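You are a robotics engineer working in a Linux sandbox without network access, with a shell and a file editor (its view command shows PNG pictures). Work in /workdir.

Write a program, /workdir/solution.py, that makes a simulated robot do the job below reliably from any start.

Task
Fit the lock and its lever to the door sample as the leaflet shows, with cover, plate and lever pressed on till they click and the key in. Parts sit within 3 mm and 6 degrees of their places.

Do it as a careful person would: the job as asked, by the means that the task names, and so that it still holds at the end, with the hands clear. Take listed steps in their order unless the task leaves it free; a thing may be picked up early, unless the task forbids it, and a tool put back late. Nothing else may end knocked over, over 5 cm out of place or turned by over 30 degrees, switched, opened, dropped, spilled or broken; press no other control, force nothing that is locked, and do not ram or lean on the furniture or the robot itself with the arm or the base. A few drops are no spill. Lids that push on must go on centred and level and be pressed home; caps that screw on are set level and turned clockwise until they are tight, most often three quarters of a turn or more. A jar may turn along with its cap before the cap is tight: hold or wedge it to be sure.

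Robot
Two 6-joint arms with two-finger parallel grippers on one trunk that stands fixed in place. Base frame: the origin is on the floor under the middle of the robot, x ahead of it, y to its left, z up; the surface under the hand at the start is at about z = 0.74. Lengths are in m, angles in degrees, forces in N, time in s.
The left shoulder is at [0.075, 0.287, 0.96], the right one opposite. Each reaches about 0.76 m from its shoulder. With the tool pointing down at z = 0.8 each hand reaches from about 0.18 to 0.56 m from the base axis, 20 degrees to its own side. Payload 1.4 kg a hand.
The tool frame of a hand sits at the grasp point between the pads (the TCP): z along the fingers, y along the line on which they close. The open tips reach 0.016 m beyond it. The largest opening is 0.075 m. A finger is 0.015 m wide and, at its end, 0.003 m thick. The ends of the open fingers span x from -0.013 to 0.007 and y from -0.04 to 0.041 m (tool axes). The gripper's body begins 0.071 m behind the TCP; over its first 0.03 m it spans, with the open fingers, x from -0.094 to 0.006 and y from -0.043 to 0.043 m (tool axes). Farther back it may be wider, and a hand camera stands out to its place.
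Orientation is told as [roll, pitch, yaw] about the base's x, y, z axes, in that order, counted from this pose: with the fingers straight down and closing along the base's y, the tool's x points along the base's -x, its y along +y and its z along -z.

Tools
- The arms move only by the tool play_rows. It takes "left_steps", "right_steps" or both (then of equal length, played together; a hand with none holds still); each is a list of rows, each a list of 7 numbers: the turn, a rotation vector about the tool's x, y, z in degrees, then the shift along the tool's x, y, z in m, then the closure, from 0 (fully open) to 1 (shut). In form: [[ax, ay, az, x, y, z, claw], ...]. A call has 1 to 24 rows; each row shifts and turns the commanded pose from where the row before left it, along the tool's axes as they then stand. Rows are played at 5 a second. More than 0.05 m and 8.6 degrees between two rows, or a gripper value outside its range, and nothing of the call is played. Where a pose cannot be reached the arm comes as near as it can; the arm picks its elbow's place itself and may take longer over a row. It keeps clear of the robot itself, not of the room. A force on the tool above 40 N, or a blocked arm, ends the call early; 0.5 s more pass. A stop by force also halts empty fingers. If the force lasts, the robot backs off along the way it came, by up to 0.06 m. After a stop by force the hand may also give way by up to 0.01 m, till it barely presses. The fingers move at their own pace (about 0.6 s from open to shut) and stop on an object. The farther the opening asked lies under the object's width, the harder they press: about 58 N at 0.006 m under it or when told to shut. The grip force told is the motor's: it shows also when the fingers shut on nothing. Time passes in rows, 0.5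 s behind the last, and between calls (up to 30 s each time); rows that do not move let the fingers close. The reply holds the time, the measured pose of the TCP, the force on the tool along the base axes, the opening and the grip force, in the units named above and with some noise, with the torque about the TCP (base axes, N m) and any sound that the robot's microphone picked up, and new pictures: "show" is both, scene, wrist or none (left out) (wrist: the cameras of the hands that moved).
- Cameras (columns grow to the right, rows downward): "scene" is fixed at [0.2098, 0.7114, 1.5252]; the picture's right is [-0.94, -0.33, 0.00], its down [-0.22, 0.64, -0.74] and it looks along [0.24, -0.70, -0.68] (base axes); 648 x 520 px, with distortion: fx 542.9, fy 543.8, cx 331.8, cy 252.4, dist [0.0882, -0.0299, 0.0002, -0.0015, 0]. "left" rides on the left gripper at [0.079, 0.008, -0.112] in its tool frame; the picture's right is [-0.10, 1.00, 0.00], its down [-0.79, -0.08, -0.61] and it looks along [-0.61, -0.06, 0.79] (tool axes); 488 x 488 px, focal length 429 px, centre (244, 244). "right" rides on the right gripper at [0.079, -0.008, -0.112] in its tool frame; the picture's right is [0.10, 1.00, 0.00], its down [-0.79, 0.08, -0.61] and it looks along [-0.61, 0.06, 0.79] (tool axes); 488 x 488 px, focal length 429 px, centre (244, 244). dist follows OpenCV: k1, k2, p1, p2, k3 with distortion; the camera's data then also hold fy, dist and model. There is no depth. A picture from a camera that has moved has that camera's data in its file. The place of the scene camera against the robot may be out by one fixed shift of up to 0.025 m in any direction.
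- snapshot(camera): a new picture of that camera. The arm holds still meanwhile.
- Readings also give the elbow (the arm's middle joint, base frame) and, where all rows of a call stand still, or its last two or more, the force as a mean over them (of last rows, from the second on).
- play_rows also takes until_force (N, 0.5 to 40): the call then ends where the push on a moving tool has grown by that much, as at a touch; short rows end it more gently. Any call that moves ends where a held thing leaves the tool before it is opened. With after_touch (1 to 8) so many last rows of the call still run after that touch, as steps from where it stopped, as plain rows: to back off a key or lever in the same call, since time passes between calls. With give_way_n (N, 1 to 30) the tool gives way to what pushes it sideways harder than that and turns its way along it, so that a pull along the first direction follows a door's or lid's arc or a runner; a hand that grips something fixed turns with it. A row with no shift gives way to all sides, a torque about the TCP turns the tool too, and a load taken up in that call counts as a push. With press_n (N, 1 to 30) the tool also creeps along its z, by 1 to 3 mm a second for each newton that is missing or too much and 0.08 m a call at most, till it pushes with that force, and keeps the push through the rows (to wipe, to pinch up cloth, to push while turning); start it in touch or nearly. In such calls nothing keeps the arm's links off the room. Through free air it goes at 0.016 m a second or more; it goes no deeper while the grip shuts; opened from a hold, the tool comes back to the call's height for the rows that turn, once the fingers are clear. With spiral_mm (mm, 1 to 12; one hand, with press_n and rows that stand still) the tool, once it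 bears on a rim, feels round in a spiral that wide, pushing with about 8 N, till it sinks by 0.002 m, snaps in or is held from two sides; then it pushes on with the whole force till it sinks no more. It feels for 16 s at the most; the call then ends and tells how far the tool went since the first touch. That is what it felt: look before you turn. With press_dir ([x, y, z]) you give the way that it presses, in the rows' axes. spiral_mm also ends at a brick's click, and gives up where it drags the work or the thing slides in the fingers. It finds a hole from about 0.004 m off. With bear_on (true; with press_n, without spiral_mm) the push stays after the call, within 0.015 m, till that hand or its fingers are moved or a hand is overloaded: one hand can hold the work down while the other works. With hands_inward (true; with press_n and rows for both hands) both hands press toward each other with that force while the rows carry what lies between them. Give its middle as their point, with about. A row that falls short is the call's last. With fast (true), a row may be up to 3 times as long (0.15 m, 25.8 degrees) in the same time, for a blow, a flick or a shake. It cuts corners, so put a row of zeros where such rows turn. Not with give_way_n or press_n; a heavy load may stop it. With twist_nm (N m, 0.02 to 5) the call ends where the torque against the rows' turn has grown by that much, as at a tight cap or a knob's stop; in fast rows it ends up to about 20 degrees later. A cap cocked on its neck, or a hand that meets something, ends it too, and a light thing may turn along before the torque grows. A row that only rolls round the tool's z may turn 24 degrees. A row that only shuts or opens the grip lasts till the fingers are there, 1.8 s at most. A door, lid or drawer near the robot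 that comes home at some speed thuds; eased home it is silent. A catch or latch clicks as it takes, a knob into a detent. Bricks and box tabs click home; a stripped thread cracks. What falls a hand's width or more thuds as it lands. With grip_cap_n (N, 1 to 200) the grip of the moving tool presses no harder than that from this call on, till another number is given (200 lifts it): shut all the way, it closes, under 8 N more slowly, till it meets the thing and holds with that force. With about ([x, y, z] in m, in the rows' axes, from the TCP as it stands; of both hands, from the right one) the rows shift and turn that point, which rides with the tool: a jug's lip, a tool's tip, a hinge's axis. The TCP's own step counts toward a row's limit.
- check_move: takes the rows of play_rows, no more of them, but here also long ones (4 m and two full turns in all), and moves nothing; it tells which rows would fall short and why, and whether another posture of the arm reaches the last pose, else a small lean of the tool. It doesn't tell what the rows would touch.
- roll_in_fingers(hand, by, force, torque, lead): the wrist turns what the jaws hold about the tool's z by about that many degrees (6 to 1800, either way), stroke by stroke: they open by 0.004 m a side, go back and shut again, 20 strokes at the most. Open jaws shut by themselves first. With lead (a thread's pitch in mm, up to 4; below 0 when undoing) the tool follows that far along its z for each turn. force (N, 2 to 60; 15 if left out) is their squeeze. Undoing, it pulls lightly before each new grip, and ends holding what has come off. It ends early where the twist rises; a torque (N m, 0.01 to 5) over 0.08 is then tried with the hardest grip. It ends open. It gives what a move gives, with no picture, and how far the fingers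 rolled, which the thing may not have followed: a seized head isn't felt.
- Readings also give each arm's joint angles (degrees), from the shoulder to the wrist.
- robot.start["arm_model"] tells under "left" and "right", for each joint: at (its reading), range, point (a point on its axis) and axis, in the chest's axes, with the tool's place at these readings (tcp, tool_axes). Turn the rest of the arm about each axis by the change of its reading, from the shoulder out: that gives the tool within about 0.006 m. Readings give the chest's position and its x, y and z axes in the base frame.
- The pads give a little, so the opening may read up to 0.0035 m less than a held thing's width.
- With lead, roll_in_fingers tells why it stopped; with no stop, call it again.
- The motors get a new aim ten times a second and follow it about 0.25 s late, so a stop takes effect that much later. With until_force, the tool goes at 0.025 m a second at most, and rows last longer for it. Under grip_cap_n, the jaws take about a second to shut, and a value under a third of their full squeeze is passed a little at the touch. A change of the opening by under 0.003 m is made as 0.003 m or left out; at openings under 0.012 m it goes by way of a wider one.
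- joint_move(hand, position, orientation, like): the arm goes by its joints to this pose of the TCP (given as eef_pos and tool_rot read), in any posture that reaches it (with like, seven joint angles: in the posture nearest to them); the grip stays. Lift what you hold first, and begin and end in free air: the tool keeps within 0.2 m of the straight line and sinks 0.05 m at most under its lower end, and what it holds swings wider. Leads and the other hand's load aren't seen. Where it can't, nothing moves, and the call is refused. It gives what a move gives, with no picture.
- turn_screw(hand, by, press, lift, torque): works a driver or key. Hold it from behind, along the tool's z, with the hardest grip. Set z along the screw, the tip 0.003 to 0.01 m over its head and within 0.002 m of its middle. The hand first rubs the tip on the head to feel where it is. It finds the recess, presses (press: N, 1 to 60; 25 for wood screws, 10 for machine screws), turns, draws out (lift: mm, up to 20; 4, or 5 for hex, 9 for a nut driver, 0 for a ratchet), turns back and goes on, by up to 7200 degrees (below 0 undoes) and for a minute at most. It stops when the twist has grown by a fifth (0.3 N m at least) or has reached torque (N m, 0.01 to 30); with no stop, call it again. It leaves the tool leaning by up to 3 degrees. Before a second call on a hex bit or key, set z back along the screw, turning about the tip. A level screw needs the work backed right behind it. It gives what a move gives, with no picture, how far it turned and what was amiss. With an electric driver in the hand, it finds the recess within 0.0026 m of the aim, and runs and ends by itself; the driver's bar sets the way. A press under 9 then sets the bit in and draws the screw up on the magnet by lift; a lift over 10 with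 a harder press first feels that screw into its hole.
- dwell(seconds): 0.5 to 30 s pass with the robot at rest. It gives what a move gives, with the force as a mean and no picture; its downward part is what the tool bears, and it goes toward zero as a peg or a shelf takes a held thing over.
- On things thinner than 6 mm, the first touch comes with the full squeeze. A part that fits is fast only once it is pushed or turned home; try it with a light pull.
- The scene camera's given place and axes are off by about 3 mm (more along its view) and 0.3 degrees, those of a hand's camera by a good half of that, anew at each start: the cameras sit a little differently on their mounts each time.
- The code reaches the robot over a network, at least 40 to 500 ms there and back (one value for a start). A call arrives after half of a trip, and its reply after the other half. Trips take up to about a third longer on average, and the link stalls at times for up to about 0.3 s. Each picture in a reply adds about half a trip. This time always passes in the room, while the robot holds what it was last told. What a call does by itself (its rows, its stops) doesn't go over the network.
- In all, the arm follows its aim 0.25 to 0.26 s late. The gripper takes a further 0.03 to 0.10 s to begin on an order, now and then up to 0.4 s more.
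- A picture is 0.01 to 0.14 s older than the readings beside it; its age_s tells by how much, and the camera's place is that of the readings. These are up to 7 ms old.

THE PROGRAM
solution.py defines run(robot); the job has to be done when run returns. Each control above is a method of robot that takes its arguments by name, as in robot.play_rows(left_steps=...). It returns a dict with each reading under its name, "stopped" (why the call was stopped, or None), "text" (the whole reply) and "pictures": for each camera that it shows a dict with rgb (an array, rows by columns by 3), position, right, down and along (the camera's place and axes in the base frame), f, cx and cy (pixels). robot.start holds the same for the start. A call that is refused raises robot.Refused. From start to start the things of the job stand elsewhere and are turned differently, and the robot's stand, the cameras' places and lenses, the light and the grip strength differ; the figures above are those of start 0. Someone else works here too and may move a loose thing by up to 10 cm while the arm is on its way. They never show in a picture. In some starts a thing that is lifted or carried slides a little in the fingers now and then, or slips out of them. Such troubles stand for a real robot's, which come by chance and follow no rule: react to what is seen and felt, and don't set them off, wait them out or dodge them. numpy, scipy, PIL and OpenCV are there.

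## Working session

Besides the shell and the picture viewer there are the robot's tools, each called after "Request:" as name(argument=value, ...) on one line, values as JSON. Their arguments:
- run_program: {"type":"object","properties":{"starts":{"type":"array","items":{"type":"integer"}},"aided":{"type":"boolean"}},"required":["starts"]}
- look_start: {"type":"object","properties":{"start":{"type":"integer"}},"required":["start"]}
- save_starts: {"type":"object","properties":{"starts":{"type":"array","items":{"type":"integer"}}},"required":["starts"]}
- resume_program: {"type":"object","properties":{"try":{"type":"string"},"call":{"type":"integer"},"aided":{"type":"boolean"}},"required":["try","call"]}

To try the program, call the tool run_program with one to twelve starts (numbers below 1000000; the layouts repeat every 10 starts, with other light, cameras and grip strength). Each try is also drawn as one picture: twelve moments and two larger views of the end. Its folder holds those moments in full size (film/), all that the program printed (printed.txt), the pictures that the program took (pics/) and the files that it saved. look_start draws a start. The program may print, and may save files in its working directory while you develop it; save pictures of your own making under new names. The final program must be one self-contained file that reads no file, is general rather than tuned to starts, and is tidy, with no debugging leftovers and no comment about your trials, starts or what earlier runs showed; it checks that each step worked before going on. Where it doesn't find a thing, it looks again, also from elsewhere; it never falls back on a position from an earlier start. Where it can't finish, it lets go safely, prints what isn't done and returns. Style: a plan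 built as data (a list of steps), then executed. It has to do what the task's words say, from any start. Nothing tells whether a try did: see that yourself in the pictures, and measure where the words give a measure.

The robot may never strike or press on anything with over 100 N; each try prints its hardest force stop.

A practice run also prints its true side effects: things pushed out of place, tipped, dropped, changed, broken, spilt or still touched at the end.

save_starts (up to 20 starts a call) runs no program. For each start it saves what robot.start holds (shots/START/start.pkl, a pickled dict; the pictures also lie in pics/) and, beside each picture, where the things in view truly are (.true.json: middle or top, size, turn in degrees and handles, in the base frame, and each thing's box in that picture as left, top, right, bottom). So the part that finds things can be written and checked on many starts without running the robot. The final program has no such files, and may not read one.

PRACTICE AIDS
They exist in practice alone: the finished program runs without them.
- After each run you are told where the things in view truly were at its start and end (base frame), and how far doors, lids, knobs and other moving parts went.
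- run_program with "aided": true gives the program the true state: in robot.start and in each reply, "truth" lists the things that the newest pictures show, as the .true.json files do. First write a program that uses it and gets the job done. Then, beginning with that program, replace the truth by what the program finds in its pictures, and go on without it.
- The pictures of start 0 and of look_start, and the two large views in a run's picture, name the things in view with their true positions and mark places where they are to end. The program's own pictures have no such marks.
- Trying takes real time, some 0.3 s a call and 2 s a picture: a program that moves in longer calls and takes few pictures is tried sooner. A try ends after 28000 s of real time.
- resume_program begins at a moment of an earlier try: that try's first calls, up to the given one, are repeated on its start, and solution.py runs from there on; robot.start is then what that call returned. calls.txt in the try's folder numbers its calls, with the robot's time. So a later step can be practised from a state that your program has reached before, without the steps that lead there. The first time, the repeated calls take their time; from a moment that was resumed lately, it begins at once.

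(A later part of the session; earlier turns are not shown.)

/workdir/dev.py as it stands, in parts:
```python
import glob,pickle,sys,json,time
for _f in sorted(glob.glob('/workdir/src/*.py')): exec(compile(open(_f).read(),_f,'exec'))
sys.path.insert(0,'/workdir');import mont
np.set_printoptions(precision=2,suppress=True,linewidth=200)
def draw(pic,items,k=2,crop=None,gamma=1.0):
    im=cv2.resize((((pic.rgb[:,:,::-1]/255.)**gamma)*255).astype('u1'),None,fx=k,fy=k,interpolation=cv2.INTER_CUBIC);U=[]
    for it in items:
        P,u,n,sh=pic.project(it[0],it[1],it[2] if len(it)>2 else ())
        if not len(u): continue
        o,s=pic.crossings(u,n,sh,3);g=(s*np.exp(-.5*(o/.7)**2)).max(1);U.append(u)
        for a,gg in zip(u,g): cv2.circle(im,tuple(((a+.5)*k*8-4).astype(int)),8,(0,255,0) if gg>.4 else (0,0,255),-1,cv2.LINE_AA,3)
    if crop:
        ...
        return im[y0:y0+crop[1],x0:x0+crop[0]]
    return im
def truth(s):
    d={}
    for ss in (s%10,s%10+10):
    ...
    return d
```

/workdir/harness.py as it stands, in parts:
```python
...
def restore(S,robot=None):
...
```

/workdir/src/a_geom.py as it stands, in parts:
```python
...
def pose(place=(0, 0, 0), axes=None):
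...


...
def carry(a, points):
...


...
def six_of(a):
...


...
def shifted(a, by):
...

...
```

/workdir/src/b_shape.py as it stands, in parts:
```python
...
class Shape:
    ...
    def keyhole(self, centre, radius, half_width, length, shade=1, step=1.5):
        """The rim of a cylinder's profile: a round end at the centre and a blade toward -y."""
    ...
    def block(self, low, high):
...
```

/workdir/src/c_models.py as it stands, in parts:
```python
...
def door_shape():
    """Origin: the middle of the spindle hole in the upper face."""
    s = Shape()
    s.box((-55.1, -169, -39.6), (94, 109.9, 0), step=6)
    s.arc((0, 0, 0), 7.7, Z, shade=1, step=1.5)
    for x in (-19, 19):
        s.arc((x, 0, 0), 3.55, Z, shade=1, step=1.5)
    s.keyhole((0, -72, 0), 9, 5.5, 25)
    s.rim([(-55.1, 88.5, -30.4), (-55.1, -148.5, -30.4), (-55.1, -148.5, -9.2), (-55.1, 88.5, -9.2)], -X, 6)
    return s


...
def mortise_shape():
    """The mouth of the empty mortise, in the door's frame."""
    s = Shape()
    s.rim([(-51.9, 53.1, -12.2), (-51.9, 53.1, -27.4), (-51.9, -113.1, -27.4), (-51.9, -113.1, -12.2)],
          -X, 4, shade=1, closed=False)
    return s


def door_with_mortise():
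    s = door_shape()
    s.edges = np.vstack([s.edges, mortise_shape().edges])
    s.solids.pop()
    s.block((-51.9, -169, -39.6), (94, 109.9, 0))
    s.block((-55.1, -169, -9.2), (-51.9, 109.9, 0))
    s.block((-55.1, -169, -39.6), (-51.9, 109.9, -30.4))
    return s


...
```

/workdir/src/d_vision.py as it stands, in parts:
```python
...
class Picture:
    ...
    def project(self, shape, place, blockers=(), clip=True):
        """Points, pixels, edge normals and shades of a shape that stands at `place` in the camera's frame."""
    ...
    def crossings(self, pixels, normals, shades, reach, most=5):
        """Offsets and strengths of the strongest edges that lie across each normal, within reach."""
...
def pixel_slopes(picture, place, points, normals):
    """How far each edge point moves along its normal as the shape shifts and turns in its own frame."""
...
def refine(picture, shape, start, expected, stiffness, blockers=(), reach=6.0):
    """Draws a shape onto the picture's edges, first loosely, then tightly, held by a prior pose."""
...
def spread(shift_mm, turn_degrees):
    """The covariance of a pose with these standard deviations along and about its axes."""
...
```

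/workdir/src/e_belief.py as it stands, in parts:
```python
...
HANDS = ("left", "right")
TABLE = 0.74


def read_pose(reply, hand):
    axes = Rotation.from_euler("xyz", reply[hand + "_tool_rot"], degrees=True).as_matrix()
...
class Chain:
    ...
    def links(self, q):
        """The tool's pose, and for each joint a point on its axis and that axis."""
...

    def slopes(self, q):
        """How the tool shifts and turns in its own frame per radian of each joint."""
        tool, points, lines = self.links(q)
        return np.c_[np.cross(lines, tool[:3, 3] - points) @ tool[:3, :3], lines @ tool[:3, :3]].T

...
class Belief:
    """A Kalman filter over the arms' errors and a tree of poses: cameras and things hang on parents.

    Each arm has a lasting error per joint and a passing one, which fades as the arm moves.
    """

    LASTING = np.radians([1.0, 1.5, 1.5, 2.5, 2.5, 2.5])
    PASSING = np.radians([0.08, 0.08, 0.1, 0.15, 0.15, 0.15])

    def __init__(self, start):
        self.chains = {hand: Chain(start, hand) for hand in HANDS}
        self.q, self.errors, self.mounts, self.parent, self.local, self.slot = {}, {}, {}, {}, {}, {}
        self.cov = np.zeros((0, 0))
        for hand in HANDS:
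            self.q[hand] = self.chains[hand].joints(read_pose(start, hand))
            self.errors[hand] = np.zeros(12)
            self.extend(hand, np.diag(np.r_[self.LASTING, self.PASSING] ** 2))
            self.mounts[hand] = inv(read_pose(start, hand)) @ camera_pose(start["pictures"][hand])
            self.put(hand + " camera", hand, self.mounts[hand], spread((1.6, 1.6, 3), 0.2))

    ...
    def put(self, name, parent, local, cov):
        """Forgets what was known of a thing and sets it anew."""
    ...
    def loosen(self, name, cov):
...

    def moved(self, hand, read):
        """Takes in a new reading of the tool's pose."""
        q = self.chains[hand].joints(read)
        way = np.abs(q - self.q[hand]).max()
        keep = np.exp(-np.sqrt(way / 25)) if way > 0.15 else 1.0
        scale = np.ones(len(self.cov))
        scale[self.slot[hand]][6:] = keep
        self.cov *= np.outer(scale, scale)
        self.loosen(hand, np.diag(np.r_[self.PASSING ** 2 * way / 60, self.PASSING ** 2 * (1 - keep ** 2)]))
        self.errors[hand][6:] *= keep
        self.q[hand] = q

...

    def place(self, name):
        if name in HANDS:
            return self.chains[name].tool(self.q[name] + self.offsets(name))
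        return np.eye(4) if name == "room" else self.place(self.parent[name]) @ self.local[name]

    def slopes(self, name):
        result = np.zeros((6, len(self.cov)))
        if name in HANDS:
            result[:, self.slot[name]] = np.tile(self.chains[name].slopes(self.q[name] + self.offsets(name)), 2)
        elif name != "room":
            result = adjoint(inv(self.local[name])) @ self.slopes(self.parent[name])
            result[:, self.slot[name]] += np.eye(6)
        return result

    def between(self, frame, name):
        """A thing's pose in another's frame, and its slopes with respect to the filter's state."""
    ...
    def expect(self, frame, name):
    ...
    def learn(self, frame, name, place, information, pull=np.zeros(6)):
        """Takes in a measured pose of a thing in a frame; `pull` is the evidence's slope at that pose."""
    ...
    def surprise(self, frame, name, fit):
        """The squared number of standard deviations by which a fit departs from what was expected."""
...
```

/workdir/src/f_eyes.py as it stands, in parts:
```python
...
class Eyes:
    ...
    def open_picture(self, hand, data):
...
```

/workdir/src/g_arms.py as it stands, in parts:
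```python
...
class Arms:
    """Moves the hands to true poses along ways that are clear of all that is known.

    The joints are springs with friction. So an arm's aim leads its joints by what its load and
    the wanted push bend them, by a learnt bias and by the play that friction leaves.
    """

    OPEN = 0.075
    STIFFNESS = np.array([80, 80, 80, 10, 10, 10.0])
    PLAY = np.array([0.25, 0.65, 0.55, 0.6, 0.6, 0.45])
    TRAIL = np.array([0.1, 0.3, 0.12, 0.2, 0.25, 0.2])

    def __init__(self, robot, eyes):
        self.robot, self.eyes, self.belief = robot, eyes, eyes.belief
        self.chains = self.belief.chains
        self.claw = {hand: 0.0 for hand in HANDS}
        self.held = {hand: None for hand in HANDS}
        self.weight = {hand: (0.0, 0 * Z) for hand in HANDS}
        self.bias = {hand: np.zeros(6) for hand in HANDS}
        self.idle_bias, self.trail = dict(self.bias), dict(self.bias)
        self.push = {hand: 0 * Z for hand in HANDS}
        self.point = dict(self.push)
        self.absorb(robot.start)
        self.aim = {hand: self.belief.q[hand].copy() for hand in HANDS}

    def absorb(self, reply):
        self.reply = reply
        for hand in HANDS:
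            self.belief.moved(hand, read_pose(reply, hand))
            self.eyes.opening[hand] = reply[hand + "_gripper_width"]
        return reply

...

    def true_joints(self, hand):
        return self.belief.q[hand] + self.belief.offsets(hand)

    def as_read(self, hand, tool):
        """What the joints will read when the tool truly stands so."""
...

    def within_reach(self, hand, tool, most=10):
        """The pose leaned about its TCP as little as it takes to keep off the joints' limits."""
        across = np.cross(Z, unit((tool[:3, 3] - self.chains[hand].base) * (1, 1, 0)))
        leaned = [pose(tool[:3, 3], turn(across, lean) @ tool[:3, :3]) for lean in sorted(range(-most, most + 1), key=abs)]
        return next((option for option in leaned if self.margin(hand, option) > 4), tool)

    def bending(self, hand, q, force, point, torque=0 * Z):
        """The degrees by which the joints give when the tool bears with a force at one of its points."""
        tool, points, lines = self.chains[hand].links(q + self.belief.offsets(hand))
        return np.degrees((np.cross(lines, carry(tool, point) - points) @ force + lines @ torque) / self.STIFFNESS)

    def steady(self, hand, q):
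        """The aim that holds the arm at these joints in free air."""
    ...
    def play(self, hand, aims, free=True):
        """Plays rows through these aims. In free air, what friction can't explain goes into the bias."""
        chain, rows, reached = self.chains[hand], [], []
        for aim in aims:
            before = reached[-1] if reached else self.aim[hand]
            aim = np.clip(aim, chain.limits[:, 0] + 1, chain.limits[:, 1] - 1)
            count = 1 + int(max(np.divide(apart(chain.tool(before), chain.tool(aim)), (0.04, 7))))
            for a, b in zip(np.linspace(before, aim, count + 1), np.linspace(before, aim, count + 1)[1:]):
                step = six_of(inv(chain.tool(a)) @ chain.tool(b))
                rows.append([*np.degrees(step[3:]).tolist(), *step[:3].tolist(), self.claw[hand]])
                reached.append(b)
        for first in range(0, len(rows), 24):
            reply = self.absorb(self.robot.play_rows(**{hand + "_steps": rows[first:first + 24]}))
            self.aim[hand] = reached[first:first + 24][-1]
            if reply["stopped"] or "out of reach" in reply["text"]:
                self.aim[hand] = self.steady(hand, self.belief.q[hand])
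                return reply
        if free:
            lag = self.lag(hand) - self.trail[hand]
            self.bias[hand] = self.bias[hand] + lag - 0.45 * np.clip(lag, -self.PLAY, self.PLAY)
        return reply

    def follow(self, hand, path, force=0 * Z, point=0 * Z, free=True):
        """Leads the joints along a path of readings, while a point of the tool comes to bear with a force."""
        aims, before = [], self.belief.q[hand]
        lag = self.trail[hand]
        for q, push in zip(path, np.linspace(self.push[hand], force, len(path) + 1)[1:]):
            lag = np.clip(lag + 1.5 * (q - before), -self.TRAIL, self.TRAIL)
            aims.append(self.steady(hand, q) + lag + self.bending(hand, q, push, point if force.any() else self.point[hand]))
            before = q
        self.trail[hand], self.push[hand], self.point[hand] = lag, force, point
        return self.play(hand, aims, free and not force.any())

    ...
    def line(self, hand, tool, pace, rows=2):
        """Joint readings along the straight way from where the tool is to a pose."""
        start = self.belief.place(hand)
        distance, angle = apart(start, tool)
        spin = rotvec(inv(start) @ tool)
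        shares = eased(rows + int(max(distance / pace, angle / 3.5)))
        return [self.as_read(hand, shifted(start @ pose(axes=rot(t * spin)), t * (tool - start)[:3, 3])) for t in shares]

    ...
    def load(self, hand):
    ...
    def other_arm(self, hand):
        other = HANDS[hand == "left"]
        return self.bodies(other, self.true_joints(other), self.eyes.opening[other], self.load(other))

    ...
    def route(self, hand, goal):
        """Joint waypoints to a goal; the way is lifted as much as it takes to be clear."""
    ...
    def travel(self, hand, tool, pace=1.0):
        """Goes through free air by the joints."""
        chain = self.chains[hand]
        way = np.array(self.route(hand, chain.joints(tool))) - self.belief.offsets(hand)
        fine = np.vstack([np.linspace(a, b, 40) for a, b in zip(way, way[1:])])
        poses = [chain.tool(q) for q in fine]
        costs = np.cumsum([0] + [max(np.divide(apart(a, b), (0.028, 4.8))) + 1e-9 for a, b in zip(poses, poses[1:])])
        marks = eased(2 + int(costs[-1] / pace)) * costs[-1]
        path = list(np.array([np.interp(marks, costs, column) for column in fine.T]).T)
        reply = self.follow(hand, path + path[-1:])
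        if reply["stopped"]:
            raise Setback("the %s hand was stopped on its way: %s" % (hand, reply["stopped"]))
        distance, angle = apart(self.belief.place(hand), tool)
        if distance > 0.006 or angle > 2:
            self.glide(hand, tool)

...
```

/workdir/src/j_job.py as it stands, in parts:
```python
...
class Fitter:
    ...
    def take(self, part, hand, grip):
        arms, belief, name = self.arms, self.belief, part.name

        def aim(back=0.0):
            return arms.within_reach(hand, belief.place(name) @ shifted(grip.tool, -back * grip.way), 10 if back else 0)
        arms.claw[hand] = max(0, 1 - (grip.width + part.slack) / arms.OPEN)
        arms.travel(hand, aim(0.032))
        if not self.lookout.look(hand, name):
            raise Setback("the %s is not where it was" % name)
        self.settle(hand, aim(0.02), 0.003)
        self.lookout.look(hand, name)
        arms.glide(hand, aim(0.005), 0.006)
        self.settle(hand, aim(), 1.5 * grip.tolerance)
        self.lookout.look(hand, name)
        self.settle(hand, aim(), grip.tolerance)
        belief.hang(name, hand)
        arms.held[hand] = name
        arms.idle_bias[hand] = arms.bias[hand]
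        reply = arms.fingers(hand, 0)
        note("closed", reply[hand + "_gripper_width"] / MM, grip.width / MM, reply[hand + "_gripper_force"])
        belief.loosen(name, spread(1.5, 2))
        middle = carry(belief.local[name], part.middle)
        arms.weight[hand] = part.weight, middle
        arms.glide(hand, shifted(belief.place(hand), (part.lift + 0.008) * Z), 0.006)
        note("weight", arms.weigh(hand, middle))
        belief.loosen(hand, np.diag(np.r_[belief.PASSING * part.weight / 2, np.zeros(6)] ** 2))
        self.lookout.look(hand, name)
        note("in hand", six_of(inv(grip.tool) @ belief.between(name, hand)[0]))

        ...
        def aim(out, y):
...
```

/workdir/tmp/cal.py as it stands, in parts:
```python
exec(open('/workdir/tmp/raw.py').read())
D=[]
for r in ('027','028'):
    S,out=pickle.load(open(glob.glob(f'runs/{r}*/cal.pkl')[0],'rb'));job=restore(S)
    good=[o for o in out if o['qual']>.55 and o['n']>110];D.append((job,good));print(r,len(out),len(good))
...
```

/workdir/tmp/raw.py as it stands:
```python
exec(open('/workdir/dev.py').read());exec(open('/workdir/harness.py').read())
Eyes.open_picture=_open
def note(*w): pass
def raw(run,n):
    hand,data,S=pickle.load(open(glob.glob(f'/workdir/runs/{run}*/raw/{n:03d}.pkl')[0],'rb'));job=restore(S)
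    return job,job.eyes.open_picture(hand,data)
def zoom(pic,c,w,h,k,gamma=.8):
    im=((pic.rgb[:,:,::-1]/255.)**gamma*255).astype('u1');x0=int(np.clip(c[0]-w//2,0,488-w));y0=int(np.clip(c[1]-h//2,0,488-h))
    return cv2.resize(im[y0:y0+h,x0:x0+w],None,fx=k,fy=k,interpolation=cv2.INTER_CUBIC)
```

```bash
cd /workdir && python - <<'E'
p='/workdir/src/e_belief.py';s=open(p).read()
s=s.replace('''    def slopes(self, q):
        """How the tool shifts''','''    def own_weight(self, q):
        """The torques that the arm's own weight puts on its joints."""
        tool, points, lines = self.links(q)
        middles = [*(points[1:4] + points[2:5]) / 2, carry(tool, (-0.03, 0, -0.1))]
        return sum(np.cross(lines, middle - points) @ -Z * weight * (np.arange(6) < joints)
                   for middle, weight, joints in zip(middles, (9.8, 8.8, 4.9, 8.8), (2, 3, 4, 6)))

    def slopes(self, q):
        """How the tool shifts''')
s=s.replace('''TABLE = 0.74
''','''TABLE = 0.74
STIFFNESS = np.array([80, 80, 80, 10, 10, 10.0])
FLEX = 1 / 12
''')
s=s.replace('''    Each arm has a lasting error per joint and a passing one, which fades as the arm moves.
''','''    Each arm has a lasting error per joint and a passing one, which fades as the arm moves. Beyond
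    what the motors read, the links have backlash and flex by a share of what the motors give.
''')
s=s.replace('''    PASSING = np.radians([0.08, 0.08, 0.1, 0.15, 0.15, 0.15])
''','''    PASSING = np.radians([0.07, 0.07, 0.08, 0.13, 0.13, 0.13])
    BACKLASH = np.array([0.12, 0.02, 0, 0, 0.05, 0.02])
''')
s=s.replace('''        self.cov = np.zeros((0, 0))
''','''        self.cov = np.zeros((0, 0))
        self.give = {hand: np.zeros(6) for hand in HANDS}
''')
old=s[s.index("    def moved("):s.index("    def place(self")]
new='''    def moved(self, hand, read, trail=0.0):
        """Takes in a new reading of the tool's pose; `trail` tells from which side the joints came."""
        q, before = self.chains[hand].joints(read), self.q[hand]
        q = np.clip(np.where(np.abs(q - before) > 1, q - trail, before), q - self.BACKLASH, q + self.BACKLASH)
        way = np.abs(q - before).max()
        keep = np.exp(-(way / 25) ** 0.7) if way > 0.1 else 1.0
        scale = np.ones(len(self.cov))
        scale[self.slot[hand]][6:] = keep
        self.cov *= np.outer(scale, scale)
        self.loosen(hand, np.diag(np.r_[self.PASSING ** 2 * way / 400, self.PASSING ** 2 * (1 - keep ** 2)]))
        self.errors[hand][6:] *= keep
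        self.q[hand] = q

    def offsets(self, hand, q):
        """True less read joint angles in degrees, for an unloaded arm at about these joints."""
        return np.degrees(self.errors[hand][:6] + self.errors[hand][6:] + FLEX * self.chains[hand].own_weight(q) / STIFFNESS)

    def joints(self, hand):
        return self.q[hand] + self.offsets(hand, self.q[hand]) - FLEX * self.give[hand]

'''
s=s.replace(old,new)
s=s.replace("self.chains[name].tool(self.q[name] + self.offsets(name))","self.chains[name].tool(self.joints(name))").replace("self.chains[name].slopes(self.q[name] + self.offsets(name))","self.chains[name].slopes(self.joints(name))")
open(p,'w').write(s)

p='/workdir/src/g_arms.py';s=open(p).read()
s=s.replace("    STIFFNESS = np.array([80, 80, 80, 10, 10, 10.0])\n","").replace("self.STIFFNESS","STIFFNESS")
s=s.replace("TRAIL = np.array([0.1, 0.3, 0.12, 0.2, 0.25, 0.2])","TRAIL = np.array([0.2, 0.3, 0.12, 0.2, 0.28, 0.2])").replace("PLAY = np.array([0.25,","PLAY = np.array([0.35,")
s=s.replace('''        self.absorb(robot.start)
        self.aim = {hand: self.belief.q[hand].copy() for hand in HANDS}
''','''        self.aim = {hand: self.belief.q[hand].copy() for hand in HANDS}
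        self.absorb(robot.start)
''')
s=s.replace('''            self.belief.moved(hand, read_pose(reply, hand))
''','''            self.belief.moved(hand, read_pose(reply, hand), self.trail[hand])
            self.belief.give[hand] = self.aim[hand] - self.belief.q[hand] - self.bias[hand]
''')
old=s[s.index("    def true_joints"):s.index("    def within_reach")]
new='''    def as_read(self, hand, q):
        """What the joints will read in free air when they truly stand so."""
        weight, middle = self.weight[hand]
        q = q - self.belief.offsets(hand, q)
        return q + FLEX * self.bending(hand, q, weight * Z, middle) if weight else q

    def margin(self, hand, tool):
        chain = self.chains[hand]
        return chain.margin(chain.joints(tool) - np.degrees(self.belief.errors[hand][:6]))

'''
s=s.replace(old,new)
s=s.replace("self.chains[hand].links(q + self.belief.offsets(hand))","self.chains[hand].links(q + np.degrees(self.belief.errors[hand][:6]))")
s=s.replace('''            reply = self.absorb(self.robot.play_rows(**{hand + "_steps": rows[first:first + 24]}))
            self.aim[hand] = reached[first:first + 24][-1]
            if reply["stopped"] or "out of reach" in reply["text"]:
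                self.aim[hand] = self.steady(hand, self.belief.q[hand])
                return reply
''','''            self.aim[hand] = reached[first:first + 24][-1]
            reply = self.absorb(self.robot.play_rows(**{hand + "_steps": rows[first:first + 24]}))
            if reply["stopped"] or "out of reach" in reply["text"]:
                self.aim[hand], self.push[hand] = self.steady(hand, self.belief.q[hand]), 0 * Z
                return self.absorb(reply)
''')
s=s.replace("lag + self.bending(hand, q, push, point if force.any() else self.point[hand]))","lag + (1 + FLEX) * self.bending(hand, q, push, point if force.any() else self.point[hand]))")
s=s.replace('''        return [self.as_read(hand, shifted(start @ pose(axes=rot(t * spin)), t * (tool - start)[:3, 3])) for t in shares]''','''        poses = [shifted(start @ pose(axes=rot(t * spin)), t * (tool - start)[:3, 3]) for t in shares]
        return [self.as_read(hand, self.chains[hand].joints(step)) for step in poses]''')
s=s.replace("self.true_joints(","self.belief.joints(")
s=s.replace("way = np.array(self.route(hand, chain.joints(tool))) - self.belief.offsets(hand)","way = [self.as_read(hand, q) for q in self.route(hand, chain.joints(tool))]")
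open(p,'w').write(s)
p='/workdir/src/j_job.py';s=open(p).read()
s=s.replace("        belief.loosen(hand, np.diag(np.r_[belief.PASSING * part.weight / 2, np.zeros(6)] ** 2))\n","")
open(p,'w').write(s)
E
grep -n "offsets(" src/*.py | grep -v "def "; sed -n 1,60p tmp/dims.py | cut -c1-220
cat > tmp/replay.py <<'E'
exec(open('/workdir/tmp/raw.py').read())
for r in ('027','028'):
    S,out=pickle.load(open(glob.glob(f'runs/{r}*/cal.pkl')[0],'rb'));job=restore(S);door=job.belief.place('door')
    B=Belief(S['start']);B.put('door','room',door,spread((10,10,3),(.1,.1,2)));E=[];N=[]
    for k,o in enumerate(out):
        h=o['h'];B.moved(h,B.chains[h].tool(o['q']),o['trail'])
        f=Fit(o['place']);f.information=o['info'];ex=B.between(h+' camera','door')[0]
        if k%32>5: E.append(six_of(inv(ex)@f.place));N.append(B.surprise(h+' camera','door',f))
        B.learn(h+' camera','door',f.place,f.information)
    E=np.array(E)*np.r_[[1e3]*3,[57.3]*3];print(r,E.std(0),abs(E).max(0),np.percentile(N,[50,90,100]))
E
python tmp/replay.py
```

```text
src/e_belief.py:156:        return self.q[hand] + self.offsets(hand, self.q[hand]) - FLEX * self.give[hand]
src/g_arms.py:59:        q = q - self.belief.offsets(hand, q)
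import pickle,sys
for f in ('a_geom','b_shape'): exec(open('/workdir/src/'+f+'.py').read())
sys.path.insert(0,'/workdir');import mont
class Pic:
    def __init__(s,p):
        s.rgb=p['rgb'];s.f=p['f'];s.c=np.array([p['cx'],p['cy']])-0.5
        s.T=pose(p['position'],Rotation.from_matrix(np.c_[p['right'],p['down'],p['along']]).as_matrix())
        s.im=cv2.GaussianBlur(p['rgb'].astype('f4')/16,(0,0),0.7)
        s.mask=np.ones((488,488),bool)
    def px(s,P): return s.c+s.f*P[:,:2]/P[:,2:]
def fmask(h):
    m=np.ones((488,488),'u1')
    polys=[[(122,188),(138,192),(145,390),(0,488),(0,298),(85,228)],[(345,168),(362,170),(400,222),(488,275),(488,488),(355,400)],[(0,430),(240,380),(488,365),(488,488),(0,488)]]
    for q in polys: cv2.fillPoly(m,[np.array(q)],0)
    return (m if h=='left' else m[:,::-1])>0
def match(pic,shape,M,rng):
    eye=inv(M)[:3,3]; e=shape.seen_from(eye); idx=np.arange(len(e))
    P=carry(M,e[:,:3]);u=pic.px(P);t=unit(pic.px(carry(M,e[:,:3]+1e-4*e[:,3:6]))-u);n=np.c_[t[:,1],-t[:,0]]
    ok=(P[:,2]>0.03)&(u>4).all(1)&(u<483).all(1)&~shape.hides(e[:,:3],eye)
    ok[ok]=pic.mask[u[ok,1].astype(int),u[ok,0].astype(int)]
    idx,u,t,n,e=idx[ok],u[ok],t[ok],n[ok],e[ok]
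    if not len(idx): return idx,u,n,u,np.zeros(0)
    s=np.arange(-rng-1,rng+1.01,0.5)
    prof=0
    for k in (-1.2,0,1.2):
        g=(u+k*t)[:,None]+s[None,:,None]*n[:,None]
        prof=prof+cv2.remap(pic.im,g[...,0].astype('f4'),g[...,1].astype('f4'),cv2.INTER_CUBIC,borderMode=cv2.BORDER_REPLICATE)/3
    d=prof[:,2:]-prof[:,:-2];m=np.linalg.norm(d,axis=2);s=s[1:-1]
    m=np.where((e[:,6:7]>0)&(d.sum(2)>0),0,m)
    pk=(m[:,1:-1]>m[:,2:])&(m[:,1:-1]>=m[:,:-2])
    sc=np.where(pk,m[:,1:-1],0)*np.exp(-0.5*(s[1:-1]/(0.6*rng))**2)
    k=sc.argmax(1)+1;i=np.arange(len(k))
    a,b,c=m[i,k-1],m[i,k],m[i,k+1]
    off=s[k]+0.25*(a-c)/np.minimum(a-2*b+c,-1e-6)
    w=np.clip(b/0.6,0,1)*(sc.max(1)>0.1)
    return idx,u,n,u+np.clip(off,-rng,rng)[:,None]*n,w
def draw(pic,shape,M,k=2,crop=None):
    idx,u,n,q,w=match(pic,shape,M,2)
    im=cv2.resize(pic.rgb[:,:,::-1].copy(),None,fx=k,fy=k,interpolation=cv2.INTER_CUBIC)
    for a,b,ww in zip(u,q,w):
        cv2.circle(im,tuple(((a+.5)*k*8-4).astype(int)),8,(0,255,0) if ww>0 and np.linalg.norm(a-b)<.6 else (0,0,255),-1,cv2.LINE_AA,3)
    if crop:
        c=((u.min(0)+u.max(0))/2*k).astype(int);x0=np.clip(c[0]-crop[0]//2,0,488*k-crop[0]);y0=np.clip(c[1]-crop[1]//2,0,488*k-crop[1])
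        return im[y0:y0+crop[1],x0:x0+crop[0]]
    return im[:280*k]
def fit1(pic,shape,M,rngs=(14,10,7,5,3,2,2),prior=(0.02,0.05)):
    M0=M
    for rng in rngs:
        idx,u,n,q,w=match(pic,shape,M,rng); P=shape.seen_from(inv(M)[:3,3])[idx,:3]
        def f(x):
            r=w*((pic.px(carry(M@nudge(x),P))-q)*n).sum(1)/(0.15*rng)
            return np.r_[r/(1+r*r)**.4,six_of(inv(M0)@M@nudge(x))/np.repeat(prior,3)]
        M=M@nudge(least_squares(f,np.zeros(6),x_scale=0.001,max_nfev=15).x)
    r=np.abs(((u-q)*n).sum(1))
    return M,np.mean((r<0.6)&(w>0))
def search(pic,shape,M,rng=30,yaws=(0,)):
    best=(-1,M)
    gx=cv2.GaussianBlur(cv2.Sobel(pic.im,-1,1,0).sum(2),(0,0),1.5);gy=cv2.GaussianBlur(cv2.Sobel(pic.im,-1,0,1).sum(2),(0,0),1.5)
    for yw in yaws:
      M1=M@flat(0,0,0,yw);e=shape.seen_from(inv(M1)[:3,3]);e=e[~shape.hides(e[:,:3],inv(M1)[:3,3])]
027 [0.8  0.79 0.99 0.27 0.46 0.14] [2.59 2.31 3.26 0.82 2.47 0.37] [ 3.51 12.21 25.94]
028 [0.71 0.82 0.83 0.3  0.53 0.13] [2.7  2.18 2.67 1.36 1.92 0.37] [ 3.46 14.88 32.01]
```

```bash
cd /workdir && cat > tmp/edges.py <<'E'
exec(open('/workdir/tmp/raw.py').read())
from scipy.spatial import cKDTree
def groups(shape):
    e=shape.edges;g=[0]
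    for a,b in zip(e,e[1:]):
        same=a[3:6]@b[3:6]>.75 and a[6:9]@b[6:9]>.75 and a[9:12]@b[9:12]>.75 and np.linalg.norm(a[:3]-b[:3])<.0075 and abs((a[:3]-b[:3])@a[6:9])<1e-4
        g.append(g[-1]+(not same))
    return np.array(g)
def audit(shape,views,iters=3,least=30,prior=.5):
    """views: (picture, expected, cov, blockers); joint fit of per-edge offsets and per-view poses"""
    g=groups(shape);G=g.max()+1;e0=shape.edges.copy();A=e0[:,6:9];Bv=np.cross(e0[:,3:6],A)
    Bv=Bv*np.where((Bv*e0[:,9:12]).sum(1)<-.1,-1,1)[:,None];x=np.zeros(2*G);places=[v[1] for v in views]
    for it in range(iters+1):
        shape.edges[:,:3]=e0[:,:3]+x[2*g,None]*A+x[2*g+1,None]*Bv;tree=cKDTree(shape.edges[:,:3])
        H=np.eye(2*G)/(prior*MM)**2;b=-H@x;cnt=np.zeros(G);hit=np.zeros(G);Q=[]
        for k,(p,ex,cov,bl) in enumerate(views):
            K=np.linalg.inv(cov);f=refine(p,shape,places[k],ex,K,bl,3.);places[k]=f.place;Q.append(f.quality)
            P,u,n,sh=p.project(shape,f.place,bl)
            if len(P)<10: continue
            d,i=tree.query(P);o,s=p.crossings(u,n,sh,3);lk=s*np.exp(-.5*(o/.9)**2);j=lk.argmax(1);r=np.arange(len(P));m=o[r,j];w=lk[r,j]/(lk[r,j]+.1)
            ok=d<.0012;np.add.at(cnt,g[i][ok],1);np.add.at(hit,g[i][ok],(s*np.exp(-.5*(o/.7)**2)).max(1)[ok])
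            Jp=pixel_slopes(p,f.place,P,n);Je=np.zeros((len(P),2*G));Je[r,2*g[i]]=(Jp[:,:3]*A[i]).sum(1)*ok;Je[r,2*g[i]+1]=(Jp[:,:3]*Bv[i]).sum(1)*ok
            Hp=(Jp.T*w)@Jp+K;C=(Jp.T*w)@Je;bp=(Jp.T*w)@m-K@six_of(inv(ex)@f.place)
            H+=(Je.T*w)@Je-C.T@np.linalg.solve(Hp,C);b+=(Je.T*w)@m-C.T@np.linalg.solve(Hp,bp)
        if it in(0,iters): print('quality %.3f views %d'%(np.mean(Q),len(Q)))
        if it<iters: x+=np.linalg.solve(H,b)
    sd=np.sqrt(np.diag(np.linalg.inv(H)))/MM
    for k in range(G):
        if cnt[k]<least: continue
        i=np.where(g==k)[0];i=i[len(i)//2]
        print('%2d n%4d q%.2f at'%(k,cnt[k],hit[k]/cnt[k]),np.round(e0[i,:3]/MM,1),'A',A[i].round(1),'%+.2f(%.2f)'%(x[2*k]/MM,sd[2*k]),'B',Bv[i].round(1),'%+.2f(%.2f)'%(x[2*k+1]/MM,sd[2*k+1]))
E
cat > tmp/e1.py <<'E'
exec(open('/workdir/tmp/edges.py').read())
views=[]
for r in ('027','028'):
    S,out=pickle.load(open(glob.glob(f'runs/{r}*/cal.pkl')[0],'rb'));job=restore(S);door=job.belief.place('door')
    B=Belief(S['start']);B.put('door','room',door,spread((10,10,3),(.1,.1,2)));fs=sorted(glob.glob(f'runs/{r}*/raw/*.pkl'))
    for rep in (0,1):
      for k,o in enumerate(out):
        h=o['h'];B.moved(h,B.chains[h].tool(o['q']),o['trail']);ex,cov=B.expect(h+' camera','door')
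        if rep:
            hand,data,S2=pickle.load(open(fs[k],'rb'));p=job.eyes.open_picture(hand,data);views.append((p,ex,cov,[]))
        B.learn(h+' camera','door',o['place'],o['info'])
audit(door_with_mortise(),views)
E
python tmp/e1.py
```

```text
quality 0.780 views 128
quality 0.791 views 128
 0 n 177 q0.69 at [  19.4 -169.   -39.6] A [-0. -1. -0.] +0.80(0.12) B [ 0.  0. -1.] -0.15(0.27)
 1 n1603 q0.66 at [  19.4 -169.     0. ] A [-0. -1. -0.] +0.68(0.04) B [-0. -0.  1.] -0.52(0.09)
 2 n 254 q0.60 at [ 19.4 109.9 -39.6] A [0. 1. 0.] +0.18(0.10) B [-0. -0. -1.] -0.37(0.17)
 3 n1677 q0.52 at [ 19.4 109.9   0. ] A [0. 1. 0.] -0.06(0.04) B [0. 0. 1.] -0.19(0.09)
 4 n4270 q0.73 at [-55.1 -26.6 -39.6] A [-0. -0. -1.] -0.04(0.09) B [-1.  0.  0.] -0.08(0.03)
 6 n5131 q0.70 at [-55.1 -26.6   0. ] A [0. 0. 1.] +0.00(0.08) B [-1. -0. -0.] -0.00(0.03)
 7 n4789 q0.71 at [ 94.  -26.6   0. ] A [0. 0. 1.] -0.29(0.10) B [1. 0. 0.] +0.58(0.06)
 8 n 309 q0.75 at [ -55.1 -169.   -16.8] A [-1. -0. -0.] -0.38(0.07) B [ 0. -1.  0.] +0.57(0.08)
 9 n 244 q0.81 at [-55.1 109.9 -16.8] A [-1. -0. -0.] -0.45(0.07) B [-0.  1. -0.] -0.09(0.07)
10 n  90 q0.75 at [  94.  -169.   -16.8] A [1. 0. 0.] +0.11(0.39) B [-0. -1. -0.] +0.65(0.16)
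11 n  70 q0.75 at [ 94.  109.9 -16.8] A [1. 0. 0.] +0.10(0.25) B [0. 1. 0.] +0.25(0.18)
12 n4096 q0.92 at [-7.7 -0.8  0. ] A [0. 0. 1.] +0.03(0.08) B [-1.  -0.1  0. ] -0.14(0.01)
13 n1920 q0.90 at [-22.6   0.    0. ] A [0. 0. 1.] +0.01(0.08) B [-1.  0.  0.] -0.14(0.02)
14 n1920 q0.91 at [15.4  0.   0. ] A [0. 0. 1.] -0.01(0.09) B [-1.  0.  0.] -0.18(0.02)
15 n3840 q0.90 at [ -0.7 -63.    0. ] A [0. 0. 1.] +0.03(0.08) B [-0.1  1.   0. ] -0.13(0.01)
16 n1536 q0.92 at [ -5.5 -88.8   0. ] A [0. 0. 1.] +0.12(0.09) B [-1.  0.  0.] +0.10(0.04)
17 n 896 q0.91 at [  0. -97.   0.] A [0. 0. 1.] -0.14(0.09) B [ 0. -1.  0.] +0.08(0.04)
18 n1536 q0.92 at [  5.5 -87.3   0. ] A [0. 0. 1.] +0.00(0.10) B [1. 0. 0.] +0.00(0.05)
20 n 226 q0.84 at [ -55.1 -148.5  -19.8] A [-1. -0. -0.] -0.19(0.07) B [ 0. -1.  0.] -0.33(0.09)
21 n4007 q0.76 at [-55.1 -30.   -9.2] A [-1. -0. -0.] -0.10(0.03) B [0. 0. 1.] -0.48(0.08)
22 n 226 q0.84 at [-55.1  88.5 -19.8] A [-1. -0. -0.] -0.04(0.07) B [-0.  1.  0.] -0.19(0.07)
23 n 289 q0.86 at [-51.9  53.1 -21.5] A [-1. -0. -0.] +0.01(0.07) B [-0.  1.  0.] -0.13(0.05)
24 n3856 q0.82 at [-51.9 -30.  -27.4] A [-1. -0. -0.] -0.13(0.04) B [ 0.  0. -1.] +0.11(0.09)
25 n 275 q0.86 at [ -51.9 -113.1  -18.1] A [-1. -0. -0.] -0.08(0.07) B [ 0. -1.  0.] -0.18(0.06)
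```

```bash
cd /workdir && python - <<'E'
p='/workdir/src/c_models.py';s=open(p).read()
s=s.replace('''    s.box((-55.1, -169, -39.6), (94, 109.9, 0), step=6)
    s.arc((0, 0, 0), 7.7, Z, shade=1, step=1.5)''','''    s.rounding = 0.8
    s.box((-55.2, -170, -39.8), (95, 110, 0), step=6)
    s.arc((0, 0, 0), 7.55, Z, shade=1, step=1.5)''')
s=s.replace("s.arc((x, 0, 0), 3.55, Z","s.arc((x, 0, 0), 3.4, Z").replace("s.keyhole((0, -72, 0), 9, 5.5, 25)","s.keyhole((0, -72, 0), 8.9, 5.5, 25.05)")
s=s.replace("s.rim([(-55.1, 88.5, -30.4), (-55.1, -148.5, -30.4), (-55.1, -148.5, -9.2), (-55.1, 88.5, -9.2)], -X, 6)","s.rim([(-55, 88.3, -30.3), (-55, -148.2, -30.3), (-55, -148.2, -9.6), (-55, 88.3, -9.6)], -X, 6)")
s=s.replace("(-51.9, 53.1, -12.2), (-51.9, 53.1, -27.4), (-51.9, -113.1, -27.4), (-51.9, -113.1, -12.2)","(-51.8, 53, -12.4), (-51.8, 53, -27.5), (-51.8, -113, -27.5), (-51.8, -113, -12.4)")
s=s.replace("s.block((-51.9, -169, -39.6), (94, 109.9, 0))","s.block((-51.8, -169.7, -39.5), (94.7, 109.7, 0))").replace("s.block((-55.1, -169, -9.2), (-51.9, 109.9, 0))","s.block((-55, -169.7, -9.6), (-51.8, 109.7, -0.2))").replace("s.block((-55.1, -169, -39.6), (-51.9, 109.9, -30.4))","s.block((-55, -169.7, -39.5), (-51.8, 109.7, -30.3))")
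s=s.replace("s.block((-51.8, -169.7, -39.5), (94.7, 109.7, 0))","s.block((-51.8, -169.7, -39.5), (94.7, 109.7, -0.2))")
open(p,'w').write(s)
E
python tmp/e1.py | cut -c1-120 | head -12
```

```text
quality 0.801 views 128
quality 0.816 views 128
 0 n 179 q0.69 at [  19.9 -170.   -39.8] A [-0. -1. -0.] -0.11(0.12) B [ 0.  0. -1.] +0.06(0.27)
 1 n 799 q0.71 at [  19.9 -170.     0. ] A [-0. -1. -0.] -0.04(0.05) B [-0. -0.  1.] -0.45(0.11)
 2 n 255 q0.60 at [ 19.9 110.  -39.8] A [0. 1. 0.] +0.11(0.10) B [-0. -0. -1.] -0.19(0.17)
 3 n1910 q0.56 at [ 19.9 110.    0. ] A [0. 1. 0.] +0.01(0.04) B [0. 0. 1.] +0.01(0.09)
 4 n4351 q0.73 at [-55.2 -30.  -39.8] A [-0. -0. -1.] +0.13(0.09) B [-1.  0.  0.] -0.09(0.03)
 6 n5164 q0.79 at [-55.2 -30.    0. ] A [0. 0. 1.] -0.28(0.08) B [-1. -0. -0.] -0.23(0.03)
 7 n4879 q0.71 at [ 95. -30.   0.] A [0. 0. 1.] -0.09(0.10) B [1. 0. 0.] -0.18(0.06)
 8 n 239 q0.73 at [ -55.2 -170.   -19.9] A [-1. -0. -0.] -0.34(0.08) B [ 0. -1.  0.] -0.12(0.10)
 9 n 279 q0.81 at [-55.2 110.  -19.9] A [-1. -0. -0.] -0.59(0.07) B [-0.  1. -0.] +0.17(0.06)
10 n 103 q0.78 at [  95.  -170.   -19.9] A [1. 0. 0.] -0.20(0.39) B [-0. -1. -0.] -0.26(0.15)
```

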